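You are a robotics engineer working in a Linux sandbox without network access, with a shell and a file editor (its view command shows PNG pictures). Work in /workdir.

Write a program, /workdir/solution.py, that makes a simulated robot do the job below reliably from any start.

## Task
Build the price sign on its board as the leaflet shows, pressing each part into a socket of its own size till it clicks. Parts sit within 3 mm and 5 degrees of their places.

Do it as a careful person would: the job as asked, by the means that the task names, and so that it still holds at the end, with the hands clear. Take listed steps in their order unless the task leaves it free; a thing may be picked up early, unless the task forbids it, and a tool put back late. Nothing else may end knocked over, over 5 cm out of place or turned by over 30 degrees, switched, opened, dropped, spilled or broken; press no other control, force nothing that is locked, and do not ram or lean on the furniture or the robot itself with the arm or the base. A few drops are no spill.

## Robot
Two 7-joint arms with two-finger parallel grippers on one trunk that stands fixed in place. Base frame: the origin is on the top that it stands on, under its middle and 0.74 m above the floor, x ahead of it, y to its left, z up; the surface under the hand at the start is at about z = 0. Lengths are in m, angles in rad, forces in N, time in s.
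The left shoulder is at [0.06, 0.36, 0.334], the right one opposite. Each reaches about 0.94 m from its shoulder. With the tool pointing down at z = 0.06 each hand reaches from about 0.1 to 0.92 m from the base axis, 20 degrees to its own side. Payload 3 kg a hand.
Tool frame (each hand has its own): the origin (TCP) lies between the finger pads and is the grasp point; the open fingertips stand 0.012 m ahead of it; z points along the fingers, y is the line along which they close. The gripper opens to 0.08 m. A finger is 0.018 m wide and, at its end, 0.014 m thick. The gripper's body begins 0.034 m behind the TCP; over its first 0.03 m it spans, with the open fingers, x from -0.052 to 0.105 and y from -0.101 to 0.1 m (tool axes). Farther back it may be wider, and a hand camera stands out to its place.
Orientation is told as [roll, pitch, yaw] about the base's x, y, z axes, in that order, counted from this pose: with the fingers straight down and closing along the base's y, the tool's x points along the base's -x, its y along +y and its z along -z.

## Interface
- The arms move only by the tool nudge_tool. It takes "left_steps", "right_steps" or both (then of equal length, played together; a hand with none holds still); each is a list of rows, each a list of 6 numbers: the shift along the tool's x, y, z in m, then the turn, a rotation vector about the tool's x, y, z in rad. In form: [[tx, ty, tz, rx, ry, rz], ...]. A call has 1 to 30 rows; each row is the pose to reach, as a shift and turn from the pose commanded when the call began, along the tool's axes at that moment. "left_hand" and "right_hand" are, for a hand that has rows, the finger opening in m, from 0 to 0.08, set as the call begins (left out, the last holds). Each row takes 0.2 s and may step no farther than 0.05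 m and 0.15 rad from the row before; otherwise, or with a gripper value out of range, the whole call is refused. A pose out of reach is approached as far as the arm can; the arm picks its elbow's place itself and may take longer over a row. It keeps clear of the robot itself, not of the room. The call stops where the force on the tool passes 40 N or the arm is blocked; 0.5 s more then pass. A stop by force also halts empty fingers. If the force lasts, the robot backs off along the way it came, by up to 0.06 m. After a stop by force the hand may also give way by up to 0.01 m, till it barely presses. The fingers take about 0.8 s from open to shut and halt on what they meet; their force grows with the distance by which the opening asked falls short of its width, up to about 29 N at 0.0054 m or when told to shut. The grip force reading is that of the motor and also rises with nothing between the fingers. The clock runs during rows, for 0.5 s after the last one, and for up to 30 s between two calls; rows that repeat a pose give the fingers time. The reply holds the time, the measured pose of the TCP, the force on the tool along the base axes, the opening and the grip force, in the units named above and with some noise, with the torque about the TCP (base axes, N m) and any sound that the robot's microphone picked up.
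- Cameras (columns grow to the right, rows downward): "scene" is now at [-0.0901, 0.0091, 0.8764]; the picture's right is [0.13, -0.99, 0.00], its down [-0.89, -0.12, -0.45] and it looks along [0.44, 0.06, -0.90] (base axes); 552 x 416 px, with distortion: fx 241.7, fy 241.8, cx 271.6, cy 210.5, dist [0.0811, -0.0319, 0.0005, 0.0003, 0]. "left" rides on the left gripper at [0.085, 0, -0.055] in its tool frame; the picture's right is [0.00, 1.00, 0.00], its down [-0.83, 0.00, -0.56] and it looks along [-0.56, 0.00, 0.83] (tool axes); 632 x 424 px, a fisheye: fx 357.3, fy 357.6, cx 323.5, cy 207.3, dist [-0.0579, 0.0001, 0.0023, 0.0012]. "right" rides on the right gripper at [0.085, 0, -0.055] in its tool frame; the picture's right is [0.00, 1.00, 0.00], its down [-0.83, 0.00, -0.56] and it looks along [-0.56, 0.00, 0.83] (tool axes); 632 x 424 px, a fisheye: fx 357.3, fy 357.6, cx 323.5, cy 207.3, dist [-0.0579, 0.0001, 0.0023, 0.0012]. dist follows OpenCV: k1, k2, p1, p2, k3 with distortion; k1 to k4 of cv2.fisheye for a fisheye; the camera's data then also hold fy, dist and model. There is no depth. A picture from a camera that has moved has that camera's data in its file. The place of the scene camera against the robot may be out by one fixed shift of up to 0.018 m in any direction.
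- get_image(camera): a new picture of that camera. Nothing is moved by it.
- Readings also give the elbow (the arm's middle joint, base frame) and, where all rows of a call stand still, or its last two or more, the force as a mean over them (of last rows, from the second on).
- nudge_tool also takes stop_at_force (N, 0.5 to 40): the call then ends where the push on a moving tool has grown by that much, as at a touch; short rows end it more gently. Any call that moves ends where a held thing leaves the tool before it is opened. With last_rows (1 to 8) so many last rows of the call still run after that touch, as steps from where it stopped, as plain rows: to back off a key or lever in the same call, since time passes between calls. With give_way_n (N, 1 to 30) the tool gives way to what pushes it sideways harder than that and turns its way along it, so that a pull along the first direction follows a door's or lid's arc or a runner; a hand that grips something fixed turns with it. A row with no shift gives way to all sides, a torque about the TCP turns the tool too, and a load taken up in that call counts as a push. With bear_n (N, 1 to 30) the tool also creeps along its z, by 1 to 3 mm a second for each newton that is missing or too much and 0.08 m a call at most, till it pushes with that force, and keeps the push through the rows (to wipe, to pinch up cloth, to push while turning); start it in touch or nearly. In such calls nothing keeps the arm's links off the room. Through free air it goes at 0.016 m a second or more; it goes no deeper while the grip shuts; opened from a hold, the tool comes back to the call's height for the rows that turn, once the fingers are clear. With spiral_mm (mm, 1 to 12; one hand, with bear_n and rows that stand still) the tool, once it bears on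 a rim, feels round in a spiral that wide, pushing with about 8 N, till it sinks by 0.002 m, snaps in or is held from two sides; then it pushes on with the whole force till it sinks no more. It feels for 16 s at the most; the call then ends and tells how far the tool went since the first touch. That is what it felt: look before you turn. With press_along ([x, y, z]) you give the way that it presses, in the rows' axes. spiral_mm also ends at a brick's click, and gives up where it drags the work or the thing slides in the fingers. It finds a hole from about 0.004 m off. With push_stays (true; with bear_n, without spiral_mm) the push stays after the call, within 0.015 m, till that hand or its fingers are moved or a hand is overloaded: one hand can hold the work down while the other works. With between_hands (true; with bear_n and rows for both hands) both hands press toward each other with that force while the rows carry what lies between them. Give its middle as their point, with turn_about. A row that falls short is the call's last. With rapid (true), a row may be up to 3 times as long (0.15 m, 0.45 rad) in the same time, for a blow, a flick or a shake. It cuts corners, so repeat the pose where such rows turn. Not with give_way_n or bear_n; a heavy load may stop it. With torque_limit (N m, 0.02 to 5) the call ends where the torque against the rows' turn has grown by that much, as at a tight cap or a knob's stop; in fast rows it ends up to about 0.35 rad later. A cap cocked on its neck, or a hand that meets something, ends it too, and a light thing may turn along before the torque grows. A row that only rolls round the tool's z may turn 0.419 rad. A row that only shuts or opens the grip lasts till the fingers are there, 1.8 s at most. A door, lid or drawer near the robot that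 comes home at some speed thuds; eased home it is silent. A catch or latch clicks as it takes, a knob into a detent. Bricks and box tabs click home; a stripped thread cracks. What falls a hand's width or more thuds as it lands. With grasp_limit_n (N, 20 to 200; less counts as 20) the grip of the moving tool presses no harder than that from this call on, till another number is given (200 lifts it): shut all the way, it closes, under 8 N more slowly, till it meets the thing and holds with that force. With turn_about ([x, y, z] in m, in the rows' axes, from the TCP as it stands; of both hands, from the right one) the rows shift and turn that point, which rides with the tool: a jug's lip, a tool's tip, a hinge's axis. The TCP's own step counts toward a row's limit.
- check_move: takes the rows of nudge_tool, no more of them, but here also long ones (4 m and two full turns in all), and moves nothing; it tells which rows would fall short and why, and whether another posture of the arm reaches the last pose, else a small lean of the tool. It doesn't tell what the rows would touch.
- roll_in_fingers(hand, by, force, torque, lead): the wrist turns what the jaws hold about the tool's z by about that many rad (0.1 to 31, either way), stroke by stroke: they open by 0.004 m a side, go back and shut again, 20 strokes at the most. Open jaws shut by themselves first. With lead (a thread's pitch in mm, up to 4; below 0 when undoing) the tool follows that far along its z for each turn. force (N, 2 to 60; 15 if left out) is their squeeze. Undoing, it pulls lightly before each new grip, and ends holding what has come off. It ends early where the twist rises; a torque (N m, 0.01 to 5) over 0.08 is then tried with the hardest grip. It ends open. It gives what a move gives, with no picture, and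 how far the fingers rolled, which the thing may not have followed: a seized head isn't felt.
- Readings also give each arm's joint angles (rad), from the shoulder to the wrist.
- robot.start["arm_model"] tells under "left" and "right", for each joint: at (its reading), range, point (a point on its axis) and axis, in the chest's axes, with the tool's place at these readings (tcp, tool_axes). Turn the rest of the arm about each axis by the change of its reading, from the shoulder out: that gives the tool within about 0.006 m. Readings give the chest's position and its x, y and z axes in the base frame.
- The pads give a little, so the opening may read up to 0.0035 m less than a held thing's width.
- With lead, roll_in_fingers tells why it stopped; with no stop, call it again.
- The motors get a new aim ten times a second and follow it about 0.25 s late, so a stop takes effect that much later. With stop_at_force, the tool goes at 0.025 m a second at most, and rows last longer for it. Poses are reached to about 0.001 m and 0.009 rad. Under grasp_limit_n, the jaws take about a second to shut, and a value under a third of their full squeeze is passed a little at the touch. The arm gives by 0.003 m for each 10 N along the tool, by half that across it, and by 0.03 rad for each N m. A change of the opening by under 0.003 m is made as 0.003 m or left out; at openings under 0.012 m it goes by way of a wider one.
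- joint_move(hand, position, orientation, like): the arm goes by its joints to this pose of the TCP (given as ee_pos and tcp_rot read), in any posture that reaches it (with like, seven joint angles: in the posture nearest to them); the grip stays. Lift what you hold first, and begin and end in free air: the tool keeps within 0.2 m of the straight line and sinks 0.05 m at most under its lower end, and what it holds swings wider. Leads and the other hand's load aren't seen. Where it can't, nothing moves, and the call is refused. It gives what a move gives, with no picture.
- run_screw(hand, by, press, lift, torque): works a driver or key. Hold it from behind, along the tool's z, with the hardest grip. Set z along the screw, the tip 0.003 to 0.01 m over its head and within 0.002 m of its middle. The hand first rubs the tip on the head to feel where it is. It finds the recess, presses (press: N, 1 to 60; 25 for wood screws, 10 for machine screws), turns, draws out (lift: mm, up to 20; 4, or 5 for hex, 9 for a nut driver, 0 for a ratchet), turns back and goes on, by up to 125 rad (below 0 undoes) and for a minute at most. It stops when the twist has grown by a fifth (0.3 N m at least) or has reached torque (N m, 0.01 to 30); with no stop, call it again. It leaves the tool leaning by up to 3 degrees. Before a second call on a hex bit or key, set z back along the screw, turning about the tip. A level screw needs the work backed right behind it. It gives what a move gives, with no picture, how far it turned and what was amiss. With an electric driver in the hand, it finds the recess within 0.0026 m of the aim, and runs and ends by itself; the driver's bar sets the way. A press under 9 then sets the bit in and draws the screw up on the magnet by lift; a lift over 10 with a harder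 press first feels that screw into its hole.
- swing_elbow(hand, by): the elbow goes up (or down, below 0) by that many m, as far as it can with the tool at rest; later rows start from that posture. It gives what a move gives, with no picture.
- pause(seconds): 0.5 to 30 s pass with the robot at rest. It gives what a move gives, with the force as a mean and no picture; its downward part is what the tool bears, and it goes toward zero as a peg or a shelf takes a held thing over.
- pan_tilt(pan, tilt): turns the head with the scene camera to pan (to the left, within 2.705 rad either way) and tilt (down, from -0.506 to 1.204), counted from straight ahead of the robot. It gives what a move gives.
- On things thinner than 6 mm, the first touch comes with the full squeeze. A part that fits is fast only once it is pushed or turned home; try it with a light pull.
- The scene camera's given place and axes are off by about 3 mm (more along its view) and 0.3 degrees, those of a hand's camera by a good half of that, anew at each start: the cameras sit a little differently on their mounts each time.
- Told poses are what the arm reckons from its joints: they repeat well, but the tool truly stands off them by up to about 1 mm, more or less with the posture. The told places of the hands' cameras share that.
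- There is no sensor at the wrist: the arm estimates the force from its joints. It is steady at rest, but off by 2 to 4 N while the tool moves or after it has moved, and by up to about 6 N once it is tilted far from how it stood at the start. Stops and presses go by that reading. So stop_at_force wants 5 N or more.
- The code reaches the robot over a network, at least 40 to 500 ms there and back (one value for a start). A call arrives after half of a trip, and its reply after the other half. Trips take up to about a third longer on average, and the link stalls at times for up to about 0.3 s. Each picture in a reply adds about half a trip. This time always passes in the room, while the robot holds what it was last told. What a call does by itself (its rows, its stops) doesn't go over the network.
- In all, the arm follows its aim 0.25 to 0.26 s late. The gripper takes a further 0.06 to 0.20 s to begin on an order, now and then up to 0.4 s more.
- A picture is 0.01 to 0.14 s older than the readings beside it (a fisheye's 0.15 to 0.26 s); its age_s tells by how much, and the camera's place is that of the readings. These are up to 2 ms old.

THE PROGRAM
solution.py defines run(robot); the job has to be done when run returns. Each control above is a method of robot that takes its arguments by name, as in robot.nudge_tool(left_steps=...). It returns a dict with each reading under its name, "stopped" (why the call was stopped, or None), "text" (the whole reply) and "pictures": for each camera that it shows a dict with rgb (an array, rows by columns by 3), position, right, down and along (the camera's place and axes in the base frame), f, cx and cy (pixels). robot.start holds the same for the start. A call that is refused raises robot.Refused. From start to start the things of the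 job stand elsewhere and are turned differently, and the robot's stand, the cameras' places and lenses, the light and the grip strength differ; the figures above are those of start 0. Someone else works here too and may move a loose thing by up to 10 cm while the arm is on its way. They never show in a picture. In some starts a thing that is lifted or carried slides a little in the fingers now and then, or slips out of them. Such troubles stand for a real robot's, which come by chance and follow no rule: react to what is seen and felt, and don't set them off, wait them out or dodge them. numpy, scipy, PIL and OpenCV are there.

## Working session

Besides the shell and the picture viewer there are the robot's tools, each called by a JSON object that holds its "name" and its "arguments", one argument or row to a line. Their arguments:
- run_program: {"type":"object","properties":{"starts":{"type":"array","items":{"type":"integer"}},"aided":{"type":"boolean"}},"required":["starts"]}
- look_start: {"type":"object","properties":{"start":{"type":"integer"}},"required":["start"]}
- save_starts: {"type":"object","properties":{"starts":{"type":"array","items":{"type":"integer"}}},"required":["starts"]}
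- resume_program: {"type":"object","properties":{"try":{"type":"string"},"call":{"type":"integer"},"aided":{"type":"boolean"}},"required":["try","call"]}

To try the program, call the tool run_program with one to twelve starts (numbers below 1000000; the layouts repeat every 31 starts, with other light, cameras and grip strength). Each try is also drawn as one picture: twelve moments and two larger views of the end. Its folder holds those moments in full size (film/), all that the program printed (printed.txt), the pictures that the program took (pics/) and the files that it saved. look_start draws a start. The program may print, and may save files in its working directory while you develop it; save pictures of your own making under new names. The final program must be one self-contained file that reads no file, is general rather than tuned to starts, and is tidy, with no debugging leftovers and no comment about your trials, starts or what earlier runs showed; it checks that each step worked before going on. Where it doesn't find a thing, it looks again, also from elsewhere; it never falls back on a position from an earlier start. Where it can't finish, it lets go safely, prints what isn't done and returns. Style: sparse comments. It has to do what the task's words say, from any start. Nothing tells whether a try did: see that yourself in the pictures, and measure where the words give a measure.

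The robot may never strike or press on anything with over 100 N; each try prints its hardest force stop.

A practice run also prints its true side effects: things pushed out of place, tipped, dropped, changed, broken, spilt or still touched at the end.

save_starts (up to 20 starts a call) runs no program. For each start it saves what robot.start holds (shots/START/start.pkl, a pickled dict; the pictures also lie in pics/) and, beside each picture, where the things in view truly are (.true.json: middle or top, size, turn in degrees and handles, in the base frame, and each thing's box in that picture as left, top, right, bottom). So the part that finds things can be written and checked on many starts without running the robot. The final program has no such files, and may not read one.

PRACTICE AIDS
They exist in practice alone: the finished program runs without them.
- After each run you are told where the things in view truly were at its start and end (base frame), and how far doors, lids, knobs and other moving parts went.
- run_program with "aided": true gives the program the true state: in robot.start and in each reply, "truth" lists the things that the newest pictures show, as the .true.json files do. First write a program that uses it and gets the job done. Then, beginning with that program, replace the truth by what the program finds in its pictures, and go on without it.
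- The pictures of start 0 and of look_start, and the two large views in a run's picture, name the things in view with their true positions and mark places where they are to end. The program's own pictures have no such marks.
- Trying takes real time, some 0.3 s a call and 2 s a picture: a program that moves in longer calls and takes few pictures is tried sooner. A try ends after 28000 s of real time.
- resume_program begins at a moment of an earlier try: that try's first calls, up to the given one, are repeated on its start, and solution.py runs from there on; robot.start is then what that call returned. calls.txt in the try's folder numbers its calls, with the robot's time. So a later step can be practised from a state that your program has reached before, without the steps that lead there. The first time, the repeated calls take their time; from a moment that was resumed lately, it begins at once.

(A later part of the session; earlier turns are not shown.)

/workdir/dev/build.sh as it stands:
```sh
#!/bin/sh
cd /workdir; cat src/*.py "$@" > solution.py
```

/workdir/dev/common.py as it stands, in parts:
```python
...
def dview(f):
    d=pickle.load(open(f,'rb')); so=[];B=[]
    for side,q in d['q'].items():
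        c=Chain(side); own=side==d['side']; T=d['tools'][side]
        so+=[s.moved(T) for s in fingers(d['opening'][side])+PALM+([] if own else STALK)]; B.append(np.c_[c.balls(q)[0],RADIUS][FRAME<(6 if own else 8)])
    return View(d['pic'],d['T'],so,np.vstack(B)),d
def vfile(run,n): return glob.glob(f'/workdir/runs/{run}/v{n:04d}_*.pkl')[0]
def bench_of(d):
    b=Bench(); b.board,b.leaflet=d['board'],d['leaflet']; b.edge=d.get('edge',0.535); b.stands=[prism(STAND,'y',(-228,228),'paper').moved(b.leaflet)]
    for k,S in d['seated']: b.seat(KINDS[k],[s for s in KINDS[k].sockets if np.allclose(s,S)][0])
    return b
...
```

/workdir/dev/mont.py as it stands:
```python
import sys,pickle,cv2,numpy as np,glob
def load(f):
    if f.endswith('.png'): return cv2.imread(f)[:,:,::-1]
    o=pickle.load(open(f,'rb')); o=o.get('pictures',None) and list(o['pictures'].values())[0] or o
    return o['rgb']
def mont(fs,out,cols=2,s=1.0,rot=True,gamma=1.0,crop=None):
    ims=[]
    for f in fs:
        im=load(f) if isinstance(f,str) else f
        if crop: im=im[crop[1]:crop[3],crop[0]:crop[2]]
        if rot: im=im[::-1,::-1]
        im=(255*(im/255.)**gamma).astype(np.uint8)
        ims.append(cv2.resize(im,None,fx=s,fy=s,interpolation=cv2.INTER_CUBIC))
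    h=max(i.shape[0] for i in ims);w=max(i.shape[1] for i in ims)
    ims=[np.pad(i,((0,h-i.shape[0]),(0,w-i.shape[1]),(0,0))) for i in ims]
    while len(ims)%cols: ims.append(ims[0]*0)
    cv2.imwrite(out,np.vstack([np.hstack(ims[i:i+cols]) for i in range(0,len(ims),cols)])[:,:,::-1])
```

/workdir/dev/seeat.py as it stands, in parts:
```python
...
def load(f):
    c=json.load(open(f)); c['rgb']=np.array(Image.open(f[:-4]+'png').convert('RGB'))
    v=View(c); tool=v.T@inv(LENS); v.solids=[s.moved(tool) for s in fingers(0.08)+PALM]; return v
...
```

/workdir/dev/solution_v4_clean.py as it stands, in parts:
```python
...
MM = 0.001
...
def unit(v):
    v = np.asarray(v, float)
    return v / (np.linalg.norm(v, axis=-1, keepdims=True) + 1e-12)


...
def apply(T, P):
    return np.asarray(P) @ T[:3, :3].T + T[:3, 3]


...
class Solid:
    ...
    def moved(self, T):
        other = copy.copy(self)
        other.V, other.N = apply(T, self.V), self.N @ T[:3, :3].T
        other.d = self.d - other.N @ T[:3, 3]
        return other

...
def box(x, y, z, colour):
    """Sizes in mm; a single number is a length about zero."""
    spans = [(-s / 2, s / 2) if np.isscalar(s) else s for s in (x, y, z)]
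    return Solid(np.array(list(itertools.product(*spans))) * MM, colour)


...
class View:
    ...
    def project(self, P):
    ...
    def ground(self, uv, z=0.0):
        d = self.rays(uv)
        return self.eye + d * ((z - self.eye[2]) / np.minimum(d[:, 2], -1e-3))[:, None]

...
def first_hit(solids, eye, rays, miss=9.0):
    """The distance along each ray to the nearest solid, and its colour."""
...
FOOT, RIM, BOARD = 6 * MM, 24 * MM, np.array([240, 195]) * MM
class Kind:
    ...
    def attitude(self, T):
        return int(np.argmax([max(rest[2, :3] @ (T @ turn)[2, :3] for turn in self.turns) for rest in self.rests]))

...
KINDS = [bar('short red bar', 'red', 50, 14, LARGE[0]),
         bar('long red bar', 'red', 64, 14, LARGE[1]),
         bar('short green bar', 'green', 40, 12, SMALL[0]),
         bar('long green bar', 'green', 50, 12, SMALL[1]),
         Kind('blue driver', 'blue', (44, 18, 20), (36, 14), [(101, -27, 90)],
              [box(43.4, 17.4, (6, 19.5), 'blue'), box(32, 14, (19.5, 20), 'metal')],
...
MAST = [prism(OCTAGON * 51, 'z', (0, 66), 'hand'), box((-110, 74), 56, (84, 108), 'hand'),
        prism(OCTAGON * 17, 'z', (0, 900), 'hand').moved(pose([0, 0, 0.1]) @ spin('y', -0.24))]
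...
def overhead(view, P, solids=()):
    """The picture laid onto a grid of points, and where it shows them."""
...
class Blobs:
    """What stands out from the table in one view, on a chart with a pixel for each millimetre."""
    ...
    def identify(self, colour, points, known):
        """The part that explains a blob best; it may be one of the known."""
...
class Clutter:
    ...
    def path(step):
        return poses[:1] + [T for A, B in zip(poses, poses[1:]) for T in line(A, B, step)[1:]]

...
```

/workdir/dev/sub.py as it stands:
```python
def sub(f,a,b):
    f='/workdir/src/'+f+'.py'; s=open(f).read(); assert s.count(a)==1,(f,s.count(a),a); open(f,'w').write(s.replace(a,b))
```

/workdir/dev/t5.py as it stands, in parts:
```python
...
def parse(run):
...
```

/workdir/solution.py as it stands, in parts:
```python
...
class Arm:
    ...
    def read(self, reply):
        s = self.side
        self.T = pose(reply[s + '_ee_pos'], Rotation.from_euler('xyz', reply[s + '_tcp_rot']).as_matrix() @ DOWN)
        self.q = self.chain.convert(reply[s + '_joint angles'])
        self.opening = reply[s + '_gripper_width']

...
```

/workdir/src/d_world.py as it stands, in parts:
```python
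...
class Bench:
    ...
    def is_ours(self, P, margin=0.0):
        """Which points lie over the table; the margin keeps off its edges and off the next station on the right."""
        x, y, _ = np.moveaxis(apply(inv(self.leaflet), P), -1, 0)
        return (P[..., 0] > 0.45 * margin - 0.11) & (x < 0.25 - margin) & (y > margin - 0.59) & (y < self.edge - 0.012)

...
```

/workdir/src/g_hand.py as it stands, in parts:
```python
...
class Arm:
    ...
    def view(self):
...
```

```bash
cd /workdir; python3 dev/show.py 037_start225 'choose|note|TROUBLE' | grep -v "mount TROUBLE" | head -42 | cut -c1-420; sed -n 1,230p src/d_vision.py | sed -n 95,230p
```

```text
 # note (1.0s) long red bar/0 [ 98.63 170.98 7. ] -43 s=0.59; short red bar/1 [250.45 246.08 9. ] 122 s=0.67; long red bar/0 [326.95 291.62 7. ] -53 s=0.54; short red bar/0 [319.09 364.8 7. ] 107 s=0.50; yellow dot/0 [364.24 391.4 7. ] -162 s=0.44 | loose 5 strays 2
 # note (1.4s) long red bar/0 [327.04 292.53 7. ] -53 s=0.59; short red bar/0 [319.36 364.92 7. ] 107 s=0.55; long red bar/1 [544.73 292.89 9. ] 71 s=0.47; yellow dot/0 [364.02 391.32 7. ] -153 s=0.59; visor/0 [433.02 262.22 5.67] -91 s=0.81 | loose 7 strays 4
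 # note (1.9s) short red bar/0 [249.16 240.98 7. ] 122 s=0.52; long red bar/1 [326.59 287.77 9. ] 127 s=0.69; short red bar/1 [323.52 361.97 9. ] 108 s=0.60; long red bar/0 [471.5 88.8 7. ] -155 s=0.56; long red bar/1 [546.7 288.67 9. ] 72 s=0.54; yellow dot/0 [364.02 390.95 7. ] -156 s=0.48; blue driver/1 [477.32 25.11 10. ] 160 s=0.57; visor/0 [432.94 260.96 5.67] -91 s=0.74 | loose 9 strays 4
 # note (1.2s) long red bar/0 [ 99.31 168.7 7. ] -43 s=0.50; short red bar/1 [183.22 115.42 9. ] 125 s=0.60; short red bar/0 [248.79 241.29 7. ] 121 s=0.60; long red bar/1 [321.67 288.73 9. ] 127 s=0.48; visor/0 [168.29 -16.14 5.67] 94 s=0.83 | loose 11 strays 4
 # note (1.4s) short red bar/0 [180.87 112.91 7. ] 125 s=0.60; short green bar/0 [ 107.68 -157.06 6. ] 146 s=0.74; short green bar/0 [ 295.88 -273.51 6. ] -103 s=0.54; short green bar/0 [ 302.31 -175.76 6. ] -52 s=0.63; long green bar/0 [ 338.67 -267.32 6. ] 97 s=0.68; long green bar/0 [ 389.1 -227.94 6. ] 101 s=0.67; visor/0 [167.06 -15.66 5.67] 93 s=0.92 | loose 16 strays 4
 # note (1.2s) long red bar/0 [471.13 89.25 7. ] -155 s=0.64; long green bar/0 [ 297.12 -278.71 6. ] -105 s=0.76; short green bar/0 [ 304.44 -176.94 6. ] -52 s=0.74; long green bar/0 [ 341.17 -267.96 6. ] 98 s=0.54; long green bar/0 [ 391.55 -229.67 6. ] 101 s=0.59; long green bar/0 [ 429.28 -301.51 6. ] -97 s=0.68; short green bar/0 [ 491.11 -187.1 6. ] -92 s=0.72; blue driver/1 [477.44 25.75 10. ] 160 s=0.67 | loos
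 # note (0.9s) long green bar/0 [ 295.85 -280.46 6. ] -105 s=0.78; long green bar/0 [ 339.78 -269.23 6. ] 97 s=0.74; long green bar/0 [ 390.74 -230.54 6. ] 101 s=0.65; long green bar/0 [ 428.4 -302.83 6. ] -97 s=0.73; short green bar/0 [ 490.23 -187.84 6. ] -93 s=0.75 | loose 18 strays 5
 # note (0.8s) short green bar/0 [ 107.24 -156.92 6. ] 145 s=0.72; long green bar/0 [ 295.05 -278.93 6. ] -105 s=0.75; long green bar/0 [ 339.37 -267.91 6. ] 97 s=0.73 | loose 18 strays 5
 # choose (0.1s) ==== right cost 0.75 short red bar/1 [183.22 115.42 9. ] 125 s=0.60 spot None
 # note (0.2s) short red bar/0 [183.65 110.87 7. ] 126 s=0.62 | loose 18 strays 5
 # pick TROUBLE ('the short red bar lies otherwise than it seemed',)
 # choose (0.1s) ==== right cost 0.68 short red bar/0 [183.65 110.87 7. ] 126 s=0.62 spot None
 # note (0.5s) long red bar/0 [100.18 167.17 7. ] -43 s=0.67; short red bar/0 [182.79 110.71 7. ] 124 s=0.55 | loose 18 strays 5
 # choose (0.1s) ==== right cost 1.04 short red bar/1 [250.45 246.08 9. ] 122 s=0.67 spot None
 # note (0.4s) short red bar/0 [250.63 240.87 7. ] 122 s=0.63; long red bar/0 [327.21 289.98 7. ] -53 s=0.61 | loose 17 strays 5
 # pick TROUBLE ('the short red bar lies otherwise than it seemed',)
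 # choose (0.1s) ==== right cost 1.05 short red bar/0 [250.63 240.87 7. ] 122 s=0.63 spot None
 # note (0.3s) short red bar/0 [249.3 240.52 7. ] 119 s=0.51; long red bar/0 [326.57 289.28 7. ] -54 s=0.60 | loose 17 strays 5
 # choose (0.1s) ==== right cost 1.46 short red bar/1 [323.52 361.97 9. ] 108 s=0.60 spot None
 # note (0.5s) long red bar/0 [329.05 290.25 7. ] -53 s=0.75; short red bar/0 [320.82 363.21 7. ] 107 s=0.67; yellow dot/0 [365.2 389.92 7. ] -160 s=0.47 | loose 16 strays 5
 # pick TROUBLE ('the short red bar lies otherwise than it seemed',)
 # choose (0.4s) ==== right cost 4.06 short red bar/0 [320.82 363.21 7. ] 107 s=0.67 spot [ 321.51 170.33 7. 729.01 1759.99 1759.99]
 # note (0.7s) long red bar/0 [329.03 290.23 7. ] -53 s=0.66; short red bar/0 [320.67 363.32 7. ] 107 s=0.66; yellow dot/0 [365.06 389.72 7. ] -161 s=0.47 | loose 16 strays 5
 # note (0.4s) short red bar/0 [329.09 175.63 7. ] 136 s=0.72; long red bar/0 [328.44 287.66 7. ] -53 s=0.65 | loose 16 strays 5
 # choose (0.0s) ==== right cost 0.89 short red bar/0 [329.09 175.63 7. ] 136 s=0.72 spot None
 # note (0.2s) short red bar/0 [328.02 176.37 7. ] 135 s=0.62 | loose 16 strays 5
 # choose (0.1s) ==== left cost 0.78 long red bar/1 [546.7 288.67 9. ] 72 s=0.54 spot None
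 # note (0.4s) long red bar/0 [545.7 291.85 7. ] 72 s=0.36; visor/0 [433.82 261.34 5.67] -90 s=0.50 | loose 15 strays 5
 # pick TROUBLE ('the long red bar lies otherwise than it seemed',)
 # choose (0.1s) ==== left cost 0.61 long red bar/0 [545.7 291.85 7. ] 72 s=0.36 spot None
 # note (0.4s) long red bar/0 [544.52 292.53 7. ] 72 s=0.42; visor/0 [433.71 262.81 5.67] -93 s=0.37 | loose 15 strays 5
 # choose (0.1s) ==== right cost 1.22 long red bar/0 [328.44 287.66 7. ] -53 s=0.65 spot None
 # note (0.3s) long red bar/0 [328.58 291.38 7. ] -53 s=0.48; visor/0 [432.69 261.72 5.67] -91 s=0.53 | loose 14 strays 5
 # choose (0.0s) ==== right cost 3.46 long red bar/0 [100.18 167.17 7. ] -43 s=0.67 spot None
 # note (0.2s) long red bar/0 [100.47 169.06 7. ] -43 s=0.54 | loose 13 strays 5
 # pick TROUBLE ('the fingers missed the long red bar', array([0.11, 0.18, 0.01]))
 # note (0.3s) long red bar/0 [ 99.16 168.71 7. ] -43 s=0.60; visor/0 [167.86 -16.14 5.67] 93 s=0.83 | loose 13 strays 5
 # choose (0.7s) ==== left cost 4.13 long red bar/0 [471.13 89.25 7. ] -155 s=0.64 spot [ 351.51 170.33 7. 729.01 1759.99 1759.99]
 # note (0.3s) long red bar/0 [472.04 89.61 7. ] -155 s=0.58; blue driver/1 [477.84 25.88 10. ] 160 s=0.71 | loose 13 strays 5
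 # note (0.3s) long red bar/0 [359.03 175.86 7. ] 135 s=0.58 | loose 13 strays 5
 # choose (0.1s) ==== right cost 1.88 long red bar/0 [359.03 175.86 7. ] 135 s=0.58 spot None
 # note (0.3s) long red bar/0 [360.21 174.3 7. ] 136 s=0.57; visor/0 [432.44 260.35 5.67] -93 s=0.63 | loose 13 strays 5

    pale, near = paper(views, P)[0], (abs(P[..., 1] - board[1, 3]) < 0.35) & (P[..., 0] > board[0, 3])
    found = [peak(match(pale, P, edge, 0.27, a) * near, P, a) for a in np.arange(-0.3, 0.3, 0.012)]
    return max(found, key=lambda f: f[0])


def find_stands(views, leaflet):
    """Solids for the leaflet and for whatever else stands in line with it."""
    G = chart([0.002, -0.9], [0.021, 0.9], 2 * MM, 0.0)
    pale, shown = paper(views, apply(leaflet, G))
    table = ndimage.median_filter(paper(views, apply(leaflet, G - [0.06, 0, 0]))[0].mean(0), 75)
    y = G[0, :, 1]
    taken = (pale.mean(0) > 0.5 + 0.45 * table) | ~shown.all(0) | (abs(y) > 0.64) | (abs(y) < 0.21)
    taken = ndimage.binary_closing(ndimage.binary_opening(taken, np.ones(12)), np.ones(25))
    return [prism(STAND, 'y', (y[run][0] / MM - 4, y[run][-1] / MM + 4), 'paper').moved(leaflet)
            for run, in ndimage.find_objects(ndimage.label(taken)[0])]


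def find_edge(views, leaflet):
    """How far to the left of the leaflet's middle the blue table ends."""
    G = chart([-0.3, 0.5], [0, 0.72], 3 * MM, 0.0)
    picture, shown = mosaic(views, apply(leaflet, G))
    r, g, b = np.moveaxis(chroma(picture), -1, 0)
    other = ((g - (r + b) / 2 > 0.03) | (picture.mean(2) < 0.3)) & shown
    return G[0, np.argmax(np.r_[other.sum(0) > 0.5 * shown.sum(0) + 5, True]) - 1, 1]


def morph(mask, operation, size):
    return cv2.morphologyEx(np.uint8(mask), operation, disc(size)) > 0


def colour_masks(picture, gain=1.0):
    """Where each colour is seen; a gain lets fainter ones pass."""
    r, g, b = np.moveaxis(chroma(gain * picture + (1 - gain) * picture.mean(2, keepdims=True)), -1, 0)
    return {'red': (r > 0.46) & (g < 0.255), 'yellow': (b < 0.17) & (g > 0.28) & (r > 0.39),
            'green': (g > 0.385) & (r < 0.33), 'blue': (b - r > 0.04 * gain) & (b - g > 0.035 * gain)}


def patches(picture):
    """For each colour, where it is plain to see and the faint pixels that join those."""
    plain, faint = colour_masks(picture), colour_masks(picture, FAINT)
    joined = {c: morph(m | faint[c], cv2.MORPH_CLOSE, 1 if c == 'blue' else 5) for c, m in plain.items()}
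    return {c: ndimage.binary_propagation(m, np.ones((3, 3)), joined[c]) for c, m in plain.items()}


def convex(mask):
    out = np.zeros(mask.shape, np.uint8)
    for border in cv2.findContours(np.uint8(mask), cv2.RETR_EXTERNAL, cv2.CHAIN_APPROX_SIMPLE)[0]:
        cv2.fillConvexPoly(out, cv2.convexHull(border), 1)
    return out > 0


class Blobs:
    """What stands out from the table in one view, on a chart with a pixel for each millimetre."""

    def __init__(self, view, centre, radius, solids):
        self.view, self.P = view, chart(centre[:2] - radius - 0.06, centre[:2] + radius + 0.06, MM, 0.009)
        picture, self.shown = overhead(view, self.P, solids)
        picture = cv2.GaussianBlur(picture, (0, 0), 0.8)
        self.masks = patches(picture)
        self.bodies = {c: convex(morph(m, cv2.MORPH_CLOSE, 9 if c == 'blue' else 1)) for c, m in self.masks.items()}
        light = cv2.medianBlur(np.minimum(picture[..., 2], 1.2), 5)
        around = cv2.morphologyEx(light, cv2.MORPH_CLOSE, np.ones((65, 65)))
        self.masks['black'] = (picture[..., 2] < 0.58 * around) & ~np.any(list(self.masks.values()), axis=0)
        self.bodies['black'] = self.masks['black'] & self.shown & ~np.any(list(self.bodies.values()), axis=0)
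        self.near = np.linalg.norm(self.P[..., :2] - centre[:2], axis=2) < radius

    def __iter__(self):
        """Each blob's colour and points."""
        for colour, mask in self.bodies.items():
            solid = morph(mask, cv2.MORPH_OPEN, 15 if colour == 'black' else 5)
            n, labels, _, middles = cv2.connectedComponentsWithStats(np.uint8(solid))
            for i in range(1, n):
                own, (u, v) = labels == i, middles[i].astype(int)
                if self.near[v, u] and own.sum() > 70 and self.shown[own].mean() > 0.3:
                    yield colour, self.P[own]

    def overlap(self, kind, T):
        """How well the part's own colours cover what is seen about it."""
        P = self.P[::2, ::2]
        off = np.linalg.norm(P[..., :2] - apply(T, kind.middle)[:2], axis=2)
        reach = (off < kind.length / 2 + 0.03) & self.shown[::2, ::2]
        colours = first_hit(kind.shape.at(T), self.view.eye, unit(P[reach] - self.view.eye))[1]
        main, black = (self.masks[c][::2, ::2][reach] for c in (kind.colour, 'black'))
        agree = (black & (colours == 'black')) | (main & (colours == kind.colour)) | (~main & (colours == 'metal'))
        close = cdist(P[reach], P[reach][colours != '']).min(1, initial=1) < 6 * MM
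        weight = 1 + 2 * (colours == 'black') * (not kind.finned)  # The small foot tells how a part lies.
        return weight @ agree / (weight @ ((main & close) | (colours != '')) + 1)

    def centred(self, kind, T, points):
        """The pose, shifted so that the part's colour is seen where these points are."""
        V = np.vstack([s.V for s in kind.shape.solids if s.colour == kind.colour])
        for _ in range(2):
            seen = self.view.ground(self.view.project(apply(T, V)), points[0, 2])
            m = cv2.moments(cv2.convexHull(np.float32(seen[:, :2] / MM)))
            T = shifted(T, [*(points.mean(0)[:2] - np.array([m['m10'], m['m01']]) / m['m00'] * MM), 0])
        return T

    def identify(self, colour, points, known):
        """The part that explains a blob best; it may be one of the known."""
        spread, axes = np.linalg.eigh(np.cov(points[:, :2].T))
        start = pose([*points.mean(0)[:2], 0]) @ spin('z', np.arctan2(axes[1, 1], axes[0, 1]))
        pixel = np.linalg.norm(points.mean(0) - self.view.eye) / self.view.pic['f']
        reaches = np.maximum(np.array([4, 2.5, 1.5]) * MM / pixel, 2)
        guesses = [(p.kind, settle(self.view, p.kind, p.kind.put(p.T), reaches)) for p in known
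                   if p.kind.colour == colour and distance(middle(p), points.mean(0)) < 0.03]
        for kind in KINDS:
            if kind.colour != colour or abs(np.sqrt(12 * spread[1]) - kind.length) > 0.025:
                continue
            turns = np.arange(0, 6.2, np.pi / 6 if len(kind.turns) == 4 else np.pi)
            for rest in kind.rests:
                for turn in turns if rest is kind.rests[0] else turns[:len(turns) // len(kind.turns)]:
                    T = self.centred(kind, start @ spin('z', turn) @ rest, points)
                    guesses.append((kind, settle(self.view, kind, T, reaches)))
        guesses.sort(key=lambda g: -g[1].score * np.cbrt(g[1].count))  # A longer outline is better proof.
        guesses = [(kind, settle(self.view, kind, f.T, (3, 2))) for kind, f in guesses[:5]]
        parts = [(Part(kind, f.T, f.score * self.overlap(kind, f.T)), f.count) for kind, f in guesses]
        return max(parts, key=lambda p: p[0].score * np.cbrt(p[1]))[0] if parts else None


def settle(view, kind, T, reaches):
    """Fit a part that rests on a level surface."""
    return fit(view, kind.shape, T, [4 * MM, 4 * MM, 0, 0, 0, 0.15], view.solids, reaches, pose(apply(T, kind.middle)))


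def locate(view, kind, T, hand, sigma, others=()):
    """Fit a part in a hand's fingers, where it may have slid or swung."""
    others = view.solids + list(others)
    best = fit(view, kind.shape, T, sigma, others, frame=hand)
    if best.score < 0.75:
        for x, z, swing in itertools.product((0, -0.005, 0.005), (0, -0.004, 0.004), (0, -0.25, 0.25)):
            start = hand @ twist([x, 0, z, 0, swing, 0]) @ inv(hand) @ T
            f = fit(view, kind.shape, start, sigma * np.array([2, 1, 2, 1, 3, 1]), others, (12, 8, 5, 3, 2, 2), hand)
            if f.score > best.score + 0.1 and f.score * f.count > 1.1 * best.score * best.count:
                best = f
    return best
```

```bash
cd /workdir/dev; cat common.py; cat idc.py | head -40; ls ../runs/037_start225/*.pkl | head -20 | xargs -n1 basename | tr '\n' ' '
```

```text
import pickle,sys,glob,json,time,os
SRC=os.environ.get('SRC','/workdir/src')
def use(*names):
    exec(compile(''.join(open(f'{SRC}/{n}.py').read() for n in names),'src','exec'),globals())
import os
use(*sorted(f[:-3] for f in os.listdir(SRC) if f.endswith('.py')))
np.set_printoptions(precision=2,suppress=True,linewidth=170)
def toolpose(o,side): return pose(o[side+'_ee_pos'],Rotation.from_euler('xyz',o[side+'_tcp_rot']).as_matrix()@DOWN)
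def snapview(f):
    o=pickle.load(open(f,'rb')); side=list(o['pictures'])[0]; return View(o['pictures'][side]),o,side
def overlay(v,items,s=3,pad=25,gamma=0.6,whole=False):
    pts=[]
    for shape,T,others in items:
        P,n,c=outline(v,shape,T,others); pts.append(v.project(apply(T,P)))
    pts=np.vstack(pts); lo=np.maximum(pts.min(0)-pad,0).astype(int); hi=np.minimum(pts.max(0)+pad,v.size).astype(int)
    if whole: lo,hi=np.array([0,0]),v.size
    im=(255*(v.rgb[lo[1]:hi[1],lo[0]:hi[0]]/255)**gamma).astype(np.uint8); im=cv2.resize(im,None,fx=s,fy=s,interpolation=cv2.INTER_CUBIC)
    for p in pts: cv2.circle(im,tuple((((p-lo+0.5)*s-0.5)*16).astype(int)),16,(255,255,0),-1,cv2.LINE_AA,4)
    return im
from mont import mont
def draw(v,solids,s=1.5,im=None,col=(255,0,0)):
    if im is None: im=cv2.resize((255*(v.rgb/255)**0.6).astype(np.uint8),None,fx=s,fy=s,interpolation=cv2.INTER_CUBIC)
    for so in solids:
        for a,b,_,_ in so.edges():
            P=np.linspace(a,b,20); ok=(unit(P-v.eye)@v.T[:3,2])>0.3
            if ok.sum()>1: cv2.polylines(im,[((v.project(P[ok])+0.5)*s).astype(np.int32)],False,col,1)
    return im
def loadview(f):
    d=pickle.load(open(f,'rb')); return View(d['pic'],d['T'])
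def surveyview(f):
    d=pickle.load(open(f,'rb')); so=[];B=[]
    for side,q in d['q'].items():
        c=Chain(side); own=side==d['side']; T=d['tool'] if own else c.tool(q)
        so+=[s.moved(T) for s in fingers(0.08)+PALM+([] if own else STALK)]; B.append(np.c_[c.balls(q)[0],RADIUS][FRAME<(6 if own else 8)])
    return View(d['pic'],d['T'],so,np.vstack(B))
def truth(n):
    tr=[]
    for f in glob.glob(f'/workdir/shots/{n%31}/pics/*.true.json'):
        for t in json.load(open(f))['things']:
            if not any(np.allclose(t['centre'],u['centre']) for u in tr): tr.append(t)
    return tr
def heading(T): return np.arctan2(T[1,0],T[0,0])
def dview(f):
    d=pickle.load(open(f,'rb')); so=[];B=[]
    for side,q in d['q'].items():
        c=Chain(side); own=side==d['side']; T=d['tools'][side]
        so+=[s.moved(T) for s in fingers(d['opening'][side])+PALM+([] if own else STALK)]; B.append(np.c_[c.balls(q)[0],RADIUS][FRAME<(6 if own else 8)])
    return View(d['pic'],d['T'],so,np.vstack(B)),d
def vfile(run,n): return glob.glob(f'/workdir/runs/{run}/v{n:04d}_*.pkl')[0]
def bench_of(d):
    b=Bench(); b.board,b.leaflet=d['board'],d['leaflet']; b.edge=d.get('edge',0.535); b.stands=[prism(STAND,'y',(-228,228),'paper').moved(b.leaflet)]
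    for k,S in d['seated']: b.seat(KINDS[k],[s for s in KINDS[k].sockets if np.allclose(s,S)][0])
    return b
def pp(p): return f'{p.kind.name}/{p.kind.attitude(p.T)} {middle(p) * 1e3} {np.degrees(np.arctan2(p.T[1, 0], p.T[0, 0])):.0f} s={p.score:.2f}'
from common import *
import multiprocessing as mp
def one(f):
    try: v,d=dview(f); b=bench_of(d)
    except Exception as e: return []
    look=f.endswith('look.pkl')
    if not look and len(b.seated)<14: return []
    at=v.ground([v.size/2])[0] if look else v.ground(v.project(apply(d['tool'],[0,0,0.09]))[None])[0]
    hidden = MAST + b.stands + [box(*BOARD / MM + 2, (-24, 0), 'white').moved(b.board)]
    bl=Blobs(v,at,0.25 if look else 0.08,hidden); out=[]
    for colour,points in bl:
        if colour in('black','blue','yellow'):
            p=bl.identify(colour,points,[])
            out.append((f,points.mean(0),None if p is None else (KINDS.index(p.kind),p.kind.attitude(p.T),p.T,p.score)))
    return out
if __name__=='__main__':
    fs=sorted(sum((glob.glob(f'/workdir/runs/{r}_*/v*_{k}.pkl') for r in ('025','026','030','031','032') for k in ('come_over','set_down')),[]))
    fs+=sorted(sum((glob.glob(f'/workdir/runs/{r}_*/v*_look.pkl') for r in ('031','032') ),[]))
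    with mp.Pool(2) as p: res=sum(p.map(one,fs,8),[])
    pickle.dump(res,open(sys.argv[1],'wb')); print(len(res))
v0004_look.pkl v0006_look.pkl v0008_look.pkl v0010_look.pkl v0013_look.pkl v0015_look.pkl v0017_look.pkl v0019_look.pkl v0023_come_over.pkl v0027_come_over.pkl v0036_hand_over.pkl v0046_sight.pkl v0049_sight.pkl v0054_confirm.pkl v0058_come_over.pkl v0064_come_over.pkl v0073_hand_over.pkl v0082_sight.pkl v0085_sight.pkl v0090_confirm.pkl 
```

```bash
cd /workdir/dev; export OMP_NUM_THREADS=1; python3 - <<'E'
from common import *
ims=[]
for n,at in ((8,(0.32,0.33,0)),(27,(0.183,0.11,0)),(58,(0.25,0.24,0))):
    v,d=dview(vfile('037_start225',n)); at=np.array(at)
    bl=Blobs(v,at,0.06,MAST)
    pic=overhead(v,bl.P,MAST)[0]
    im=np.uint8(np.clip(pic*150,0,255)); m=np.zeros_like(im); m[...,0]=bl.masks['red']*255; m[...,2]=bl.masks['black']*255
    uv=v.project(at[None])[0]
    raw=cv2.getRectSubPix(v.rgb,(241,241),tuple(map(float,uv)))
    ims.append(np.hstack([cv2.resize(x,(400,400),interpolation=cv2.INTER_CUBIC) for x in (raw,im,m)]))
cv2.imwrite('m0.png',np.vstack(ims)[...,::-1])
E
```

```text
[ WARN:0@0.914] global loadsave.cpp:1063 imwrite_ Unsupported depth image for selected encoder is fallbacked to CV_8U.
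```

View /workdir/dev/m0.png

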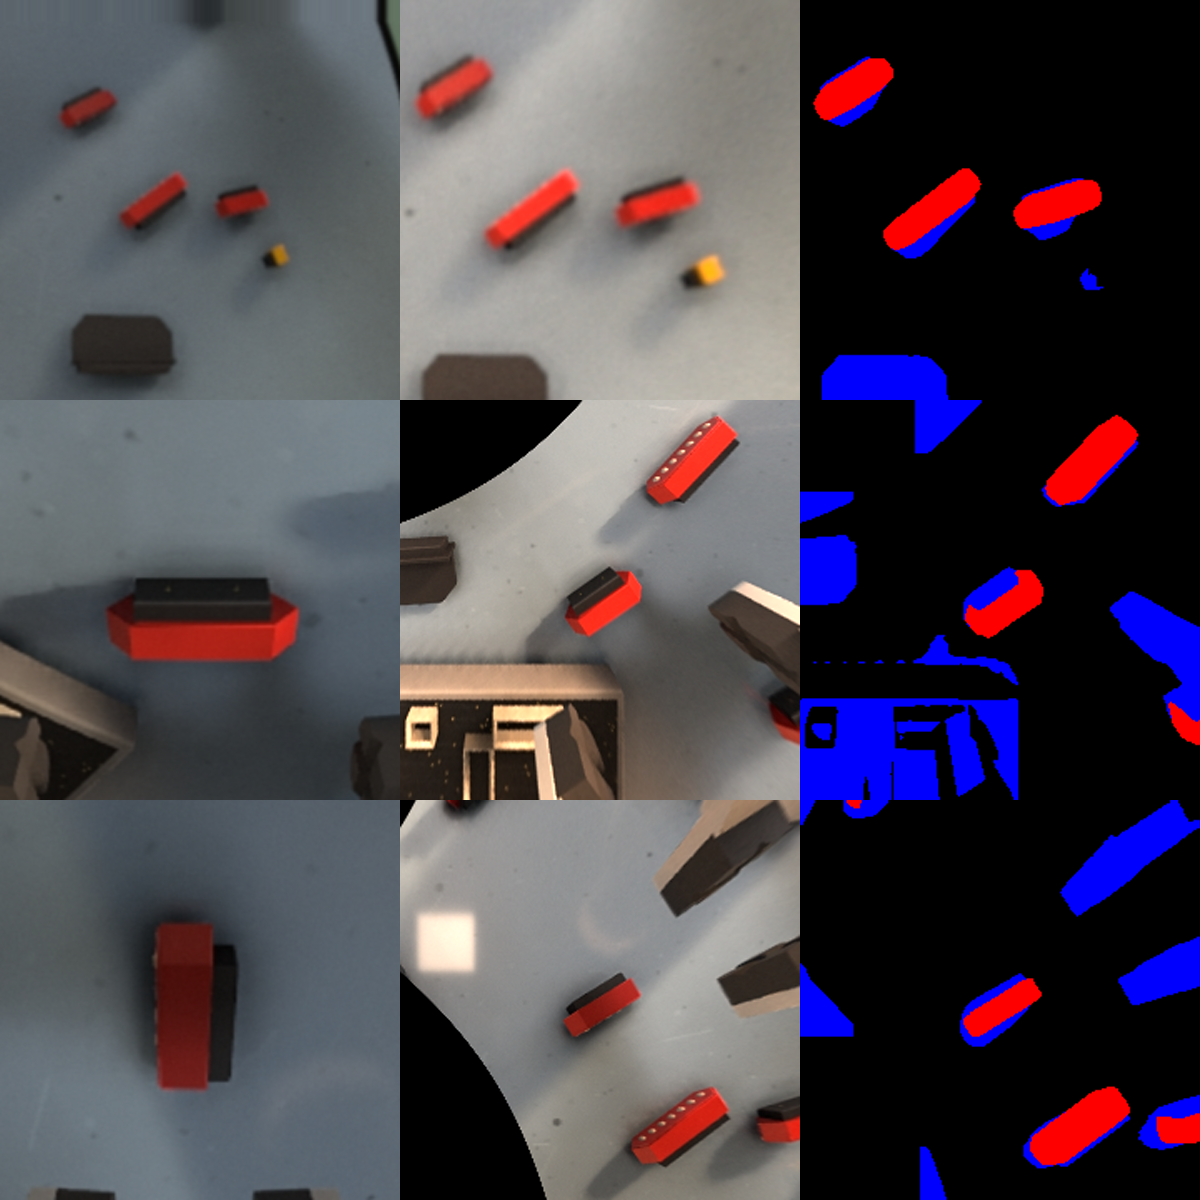

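```bash
cd /workdir/dev; export OMP_NUM_THREADS=1; cat > foot.py <<'E'
from common import *
import multiprocessing as mp
def variants(bl,kind,T):
    P = bl.P[::2, ::2]
    off = np.linalg.norm(P[..., :2] - apply(T, kind.middle)[:2], axis=2)
    reach = (off < kind.length / 2 + 0.03) & bl.shown[::2, ::2]
    colours = first_hit(kind.shape.at(T), bl.view.eye, unit(P[reach] - bl.view.eye))[1]
    main, black = (bl.masks[c][::2, ::2][reach] for c in (kind.colour, 'black'))
    close = cdist(P[reach], P[reach][colours != '']).min(1, initial=1) < 6 * MM
    out=[]
    for w,th,ex in VAR:
        dark=(bl.ratio[::2,::2][reach]<th)&(kind.colour!='blue')
        b=black|dark; m=main&~dark if ex else main
        agree = (b & (colours == 'black')) | (m & (colours == kind.colour)) | (~m & (colours == 'metal'))
        weight = 1 + (w-1) * (colours == 'black')
        out.append(weight @ agree / (weight @ ((m & close) | (colours != '')) + 1))
    return np.array(out)
VAR=[(1,0,0),(3,0,0),(2,0,0),(3,0.5,0),(3,0.6,0),(3,0.7,0),(3,0.5,1),(3,0.6,1),(2,0.5,1),(2,0.6,1),(2,0.6,0)]
def one(f):
    try: v,d=dview(f)
    except Exception as e: return []
    look=f.endswith('look.pkl')
    if look and d['board'] is not None: return []
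    if look:
        g=sorted(glob.glob(os.path.dirname(f)+'/v*_come_over.pkl'))
        if not g: return []
        d=pickle.load(open(g[0],'rb'))
    b=bench_of(d)
    at=v.ground([v.size/2])[0] if look else v.ground(v.project(apply(d['tool'],[0,0,0.06]))[None])[0]
    hidden = MAST + b.stands + [box(*BOARD / MM + 2, (-24, 0), 'white').moved(b.board)]
    bl=Blobs(v,at,0.27 if look else 0.05,hidden); out=[]
    picture=cv2.GaussianBlur(overhead(v,bl.P,hidden)[0],(0,0),0.8)
    around=cv2.morphologyEx(cv2.medianBlur(np.minimum(picture[..., 2], 1.2), 5), cv2.MORPH_CLOSE, np.ones((65, 65)))
    bl.ratio=picture.max(2)/np.maximum(around,1e-3)
    for colour,points in bl:
        if colour=='black' or not b.is_ours(points.mean(0)): continue
        rec=[]
        bl.overlap=lambda kind,T:(rec.append((KINDS.index(kind),kind.attitude(T),T,variants(bl,kind,T))),1.0)[1]
        fits=[]
        def spy(view,kind,T,reaches,_s=settle0):
            r=_s(view,kind,T,reaches); fits.append(r); return r
        globals()['settle']=spy; G['settle']=spy
        bl.identify(colour,points,[])
        if rec: out.append((f,look,colour,points.mean(0),[(k,a,T,o*ff.score,ff.count) for (k,a,T,o),ff in zip(rec,fits[-len(rec):])]))
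    return out
import common; G=common.__dict__; settle0=settle
if __name__=='__main__':
    fs=sorted(sum((glob.glob(f'/workdir/runs/{r}_*/v*_{k}.pkl') for r in ('030','031','032','035','037') for k in ('come_over','look')),[]))
    with mp.Pool(2) as p: res=sum(p.map(one,fs,8),[])
    pickle.dump((VAR,res),open('foot.pkl','wb')); print(len(res))
E
time python3 foot.py
```

```text
2042
real	4m53.463s
user	9m30.222s
sys	0m5.522s
```

```bash
cd /workdir/dev; export OMP_NUM_THREADS=1; cat > foot2.py <<'E'
from common import *
VAR,res=pickle.load(open('foot.pkl','rb'))
def best(h,i): return max(h,key=lambda g:g[3][i]*np.cbrt(g[4]))
def same(a,b): return a[0]==b[0] and a[1]==b[1] and (a[1]!=0 or a[2][:3,2]@b[2][:3,2]>0.7)
# reference for survey views: the close view of the same place later in the same run
close={}
for f,look,c,p,h in res:
    if not look: close.setdefault(os.path.dirname(f),[]).append((f,c,p,h))
for i,var in enumerate(VAR):
    line=f'{var} '
    for col in ('red','green','yellow','blue'):
        n=ok=low=0
        for f,look,c,p,h in res:
            if not look or c!=col: continue
            m=[x for x in close[os.path.dirname(f)] if x[1]==c and np.linalg.norm(x[2]-p)<0.012]
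            if not m: continue
            ref=max(m[0][3],key=lambda g:g[3].mean()*np.cbrt(g[4])); g=best(h,i); n+=1; ok+=same(g,ref); low+=g[3][i]<0.35
        S=[];dis=0;M=[]
        for f,look,c,p,h in res:
            if look or c!=col: continue
            ref=max(h,key=lambda g:g[3].mean()*np.cbrt(g[4]))
            if ref[3].mean()<0.3: continue
            S.append(ref[3][i]); dis+=not same(best(h,i),ref)
            o=[g[3][i]*np.cbrt(g[4]) for g in h if not same(g,ref)]
            if o: M.append(max(o)/(ref[3][i]*np.cbrt(ref[4])))
        line+=f'| {col[0]} {n-ok}/{n} lo{low} s{np.percentile(S,2):.2f} d{dis} m{np.percentile(M,95):.2f} '
    print(line)
E
python3 foot2.py
```

```text
(1, 0, 0) | r 9/509 lo1 s0.50 d0 m0.75 | g 15/507 lo0 s0.53 d1 m0.85 | y 3/83 lo0 s0.42 d0 m0.70 | b 1/77 lo1 s0.52 d0 m0.60 
(3, 0, 0) | r 43/509 lo1 s0.49 d0 m0.76 | g 38/507 lo0 s0.54 d1 m0.86 | y 4/83 lo1 s0.42 d0 m0.67 | b 1/77 lo1 s0.52 d0 m0.55 
(2, 0, 0) | r 21/509 lo1 s0.49 d0 m0.76 | g 21/507 lo0 s0.54 d1 m0.85 | y 3/83 lo1 s0.42 d0 m0.66 | b 1/77 lo1 s0.52 d0 m0.55 
(3, 0.5, 0) | r 34/509 lo1 s0.50 d0 m0.74 | g 28/507 lo0 s0.55 d0 m0.85 | y 3/83 lo1 s0.42 d0 m0.66 | b 1/77 lo1 s0.52 d0 m0.55 
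(3, 0.6, 0) | r 25/509 lo1 s0.52 d1 m0.74 | g 22/507 lo0 s0.55 d1 m0.85 | y 3/83 lo1 s0.47 d0 m0.65 | b 1/77 lo1 s0.52 d0 m0.55 
(3, 0.7, 0) | r 20/509 lo1 s0.52 d1 m0.75 | g 27/507 lo0 s0.55 d0 m0.84 | y 5/83 lo0 s0.47 d0 m0.64 | b 1/77 lo1 s0.52 d0 m0.55 
(3, 0.5, 1) | r 37/509 lo1 s0.48 d1 m0.75 | g 30/507 lo0 s0.53 d1 m0.86 | y 3/83 lo1 s0.42 d0 m0.65 | b 1/77 lo1 s0.52 d0 m0.55 
(3, 0.6, 1) | r 34/509 lo1 s0.49 d2 m0.75 | g 37/507 lo0 s0.52 d2 m0.86 | y 3/83 lo1 s0.41 d0 m0.63 | b 1/77 lo1 s0.52 d0 m0.55 
(2, 0.5, 1) | r 23/509 lo1 s0.49 d1 m0.74 | g 23/507 lo0 s0.52 d1 m0.87 | y 3/83 lo1 s0.42 d0 m0.66 | b 1/77 lo1 s0.52 d0 m0.55 
(2, 0.6, 1) | r 24/509 lo1 s0.48 d2 m0.75 | g 36/507 lo0 s0.51 d2 m0.86 | y 3/83 lo0 s0.41 d0 m0.64 | b 1/77 lo1 s0.52 d0 m0.55 
(2, 0.6, 0) | r 18/509 lo1 s0.52 d0 m0.73 | g 20/507 lo0 s0.54 d0 m0.83 | y 3/83 lo1 s0.46 d0 m0.65 | b 1/77 lo1 s0.52 d0 m0.55 
```

```bash
cd /workdir/dev; python3 - <<'E'
from sub import sub
sub('d_vision',"""* (not kind.finned)  # The small foot tells how a part lies.""","""* kind.blunt  # Only its foot tells how a box lies.""")
from common import *
print([(k.name,k.blunt) for k in KINDS])
E
cd ..; python3 dev/show.py 037_start225 'missed' 8 3 | cut -c1-330; python3 dev/show.py 037_start225 'go TROUBLE|slipped' 3 0 | head -8| cut -c1-330; cat src/c_cam.py | sed -n 1,60p
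```

```text
[('short red bar', False), ('long red bar', False), ('short green bar', False), ('long green bar', False), ('blue driver', True), ('yellow dot', True), ('visor', False)]
--
220 [515] joint_move {'right', [0.1461, 0.1485, 0.0698], 'like': [0.73, 0.51, 0.64, -2.26, -0.7, 2.52, -2.0], } -> t=383.1 p=[146.3 148.2 69.9] q=[ 0.72 0.52 0.65 -2.25 -0.71 2.51 -2. ] F=[-0.2, 1.0, 0.2] w=0.0601 g=0.1
REFUSED joint_move {'right', [0.1094, 0.177, 0.0695], 'like': [0.89, 0.52, 0.54, -2.22, -0.54, 2.62, -2.1], } it found no way there; nothing moved
221 [517] nudge {'right_steps': '2 rows to [ -5.61 -46.27 -4. 94.09 -5.71 -27.61]', 'stop_at_force': 12} -> t=385.6 p=[110.3 176.4 69.7] q=[ 0.74 0.58 0.69 -2.21 -0.69 2.56 -2. ] F=[0.0, 0.2, 1.4] w=0.0601 g=0.0
222 [518] nudge {'right_steps': '3 rows to [0. 0. 0. 0. 0. 0.]', 'right_hand': 0.07200000000000001} -> t=387.0 p=[110.4 176.3 69.6] q=[ 0.74 0.58 0.69 -2.21 -0.69 2.56 -2. ] F=[0.0, 0.1, 1.2] w=0.0719 g=0.0
223 [519] get_image {'camera': 'right'} ->
 # note (0.2s) long red bar/0 [100.47 169.06 7. ] -43 s=0.54 | loose 13 strays 5
224 [520] nudge {'right_steps': '1 rows to [ 1.38 -2.37 20.09 7. -2. -1.18]'} -> t=388.2 p=[110.4 176.4 69.6] q=[ 0.74 0.58 0.69 -2.21 -0.69 2.56 -2. ] F=[0.0, 0.1, 1.3] w=0.0719 g=0.1 right hand out of reach, approached as far as the arm can: row 1 (row 1: the arm would meet the robot's body; short by 0.02 m and 0.0 rad)
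225 [521] nudge {'right_steps': '1 rows to [-0.07 0.07 0. 0. 0. 0. ]'} -> t=389.1 p=[110.4 176.3 69.6] q=[ 0.74 0.58 0.69 -2.21 -0.69 2.56 -2. ] F=[-0.2, 0.0, 1.3] w=0.0719 g=0.2
 # pick TROUBLE ('the fingers missed the long red bar', array([0.11, 0.18, 0.01]))
 # mount TROUBLE ('the fingers missed the long red bar', array([0.11, 0.18, 0.01]))
REFUSED joint_move {'right', [0.5462, -0.2614, 0.407], 'like': [0.2, -0.2, 0.0, -2.1, 0.0, 1.9, -1.5], } it found no way there; nothing moved
226 [523] joint_move {'right', [0.4555, 0.0128, 0.2128], 'like': [0.47, 0.19, 0.34, -2.15, -0.35, 2.23, -1.75], } -> t=391.6 p=[454.8 13.6 212.8] q=[ 0.46 0.19 0.36 -2.15 -0.35 2.23 -1.75] F=[0.3, 0.3, 0.2] w=0.0719 g=0.1
227 [525] joint_move {'right', [0.5462, -0.2614, 0.407], 'like': [0.2, -0.2, 0.0, -2.1, 0.0, 1.9, -1.5], } -> t=393.1 p=[ 546.1 -260.8 407. ] q=[ 0.13 -0.2 0.06 -2.1 0.01 1.9 -1.5 ] F=[-0.2, 0.7, 0.0] w=0.0719 g=0.1
--
361 [792] nudge {'right_steps': '3 rows to [ 0.34 -0.51 -54.4 -1.01 -4. 4.61]'} -> t=606.3 p=[ 491. -188.6 69.5] q=[ 1.13 0.39 -0.65 -2.48 0.62 2.73 -0.02] F=[0.2, 1.5, 0.8] w=0.0386 g=35.9
 # pick (0.4s) done
362 [794] joint_move {'right', [0.4577, 0.0178, 0.1993], 'like': [0.94, 0.12, -0.18, -2.37, 0.16, 2.71, -0.34], } -> t=607.6 p=[ 487.7 -154.6 79.9] q=[ 1.16 0.37 -0.63 -2.47 0.55 2.75 -0.05] F=[-0.6, 1.9, -0.1] w=0.0 g=26.1 stopped (right hand): the held thing left the tool; the commanded pose is now the measured one stopped (ri
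 # go TROUBLE ('the short green bar slipped out', array([ 0.49, -0.15, 0. ]))
 # set_down TROUBLE ('the short green bar slipped out', array([ 0.49, -0.15, 0. ]))
 # mount TROUBLE ('the short green bar slipped out', array([ 0.49, -0.15, 0. ]))


# ---------------------------------------------------------------- pictures

class View:
    """A picture with its camera. Colours are taken relative to the table's."""

    def __init__(self, pic, T=None, solids=(), balls=()):
        self.pic, self.rgb = pic, np.asarray(pic['rgb'], np.float32)
        self.size = np.array(self.rgb.shape[1::-1])
        self.T = aimed(pic['position'], pic['along'], pic['right']) if T is None else T
        self.solids, self.balls, self.cache = list(solids), balls, {}
        r, g, b = np.log(cv2.blur(self.rgb, (3, 3))[::4, ::4].reshape(-1, 3).T + 4)
        table = (b - r > 0.14) & (b - r < 0.6) & (abs(g - (r + b) / 2) < 0.12) & (b > 4)
        tint = np.exp(np.median([r[table], g[table], b[table]], axis=1)) if table.mean() > 0.03 else (90, 108, 126)
        self.tinted = self.rgb / np.float32(tint)
        self.even = self.tinted / np.maximum(cv2.blur(self.tinted.mean(2), (61, 61)), 0.4)[..., None]

    @property
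    def eye(self):
        return self.T[:3, 3]

    def project(self, P):
        q = (np.asarray(P) - self.eye) @ self.T[:3, :3]
        c, k = self.pic, self.pic['dist']
        if c['model'] == 'fisheye':
            r = np.hypot(q[..., 0], q[..., 1]) + 1e-12
            t = np.minimum(np.arctan2(r, q[..., 2]), 1.5)
            g = t * np.polyval([k[3], k[2], k[1], k[0], 1], t * t) / r
            x, y = q[..., 0] * g, q[..., 1] * g
        else:
            x, y = (q[..., i] / np.maximum(q[..., 2], 1e-3) for i in (0, 1))
            r2 = np.minimum(x * x + y * y, 2.5)
            g = np.polyval([k[4], k[1], k[0], 1], r2)
            x, y = (x * g + 2 * k[2] * x * y + k[3] * (r2 + 2 * x * x),
                    y * g + k[2] * (r2 + 2 * y * y) + 2 * k[3] * x * y)
        return np.stack([c['f'] * x + c['cx'], c['fy'] * y + c['cy']], -1)

    def rays(self, uv):
        c = self.pic
        K = np.array([[c['f'], 0, c['cx']], [0, c['fy'], c['cy']], [0, 0, 1]])
        undo = cv2.fisheye.undistortPoints if c['model'] == 'fisheye' else cv2.undistortPoints
        xy = undo(np.array(uv, float).reshape(-1, 1, 2), K, np.array(c['dist'], float))[:, 0]
        return unit(np.c_[xy, np.ones(len(xy))]) @ self.T[:3, :3].T

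    def ground(self, uv, z=0.0):
        d = self.rays(uv)
        return self.eye + d * ((z - self.eye[2]) / np.minimum(d[:, 2], -1e-3))[:, None]

    def holds(self, uv, margin=2):
        return ((uv > margin) & (uv < self.size - 1 - margin)).all(-1)

    def shows(self, P, solids=()):
        """Which of these points lie in the picture, hidden neither by the robot nor by these solids."""
        far, rays = np.linalg.norm(P - self.eye, axis=1), unit(P - self.eye)
        free = self.holds(self.project(P), 6) & (rays @ self.T[:3, 2] > 0.56)
        for ball in self.balls:
            along = np.clip(rays @ (ball[:3] - self.eye), 0, far)
            free &= np.linalg.norm(self.eye + rays * along[:, None] - ball[:3], axis=1) > ball[3]
        free[free] = first_hit(self.solids + list(solids), self.eye, rays[free])[0] > far[free]
```

```bash
cd /workdir; dev/build.sh; python3 -c "import ast;ast.parse(open('solution.py').read())"; awk 'length>120' solution.py | wc -l; wc -l solution.py; python3 -m pyflakes solution.py 2>&1 | head; grep -n "open(\|pickle\|import " solution.py; cp -r src dev/src_v5
```

```text
0
2170 solution.py
python3.13: No module named pyflakes
2:import contextlib
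3:import copy
4:import itertools
5:from collections import namedtuple
7:import cv2
8:import numpy as np
9:from scipy import ndimage
10:from scipy.spatial import ConvexHull
11:from scipy.spatial.distance import cdist
12:from scipy.spatial.transform import Rotation
```

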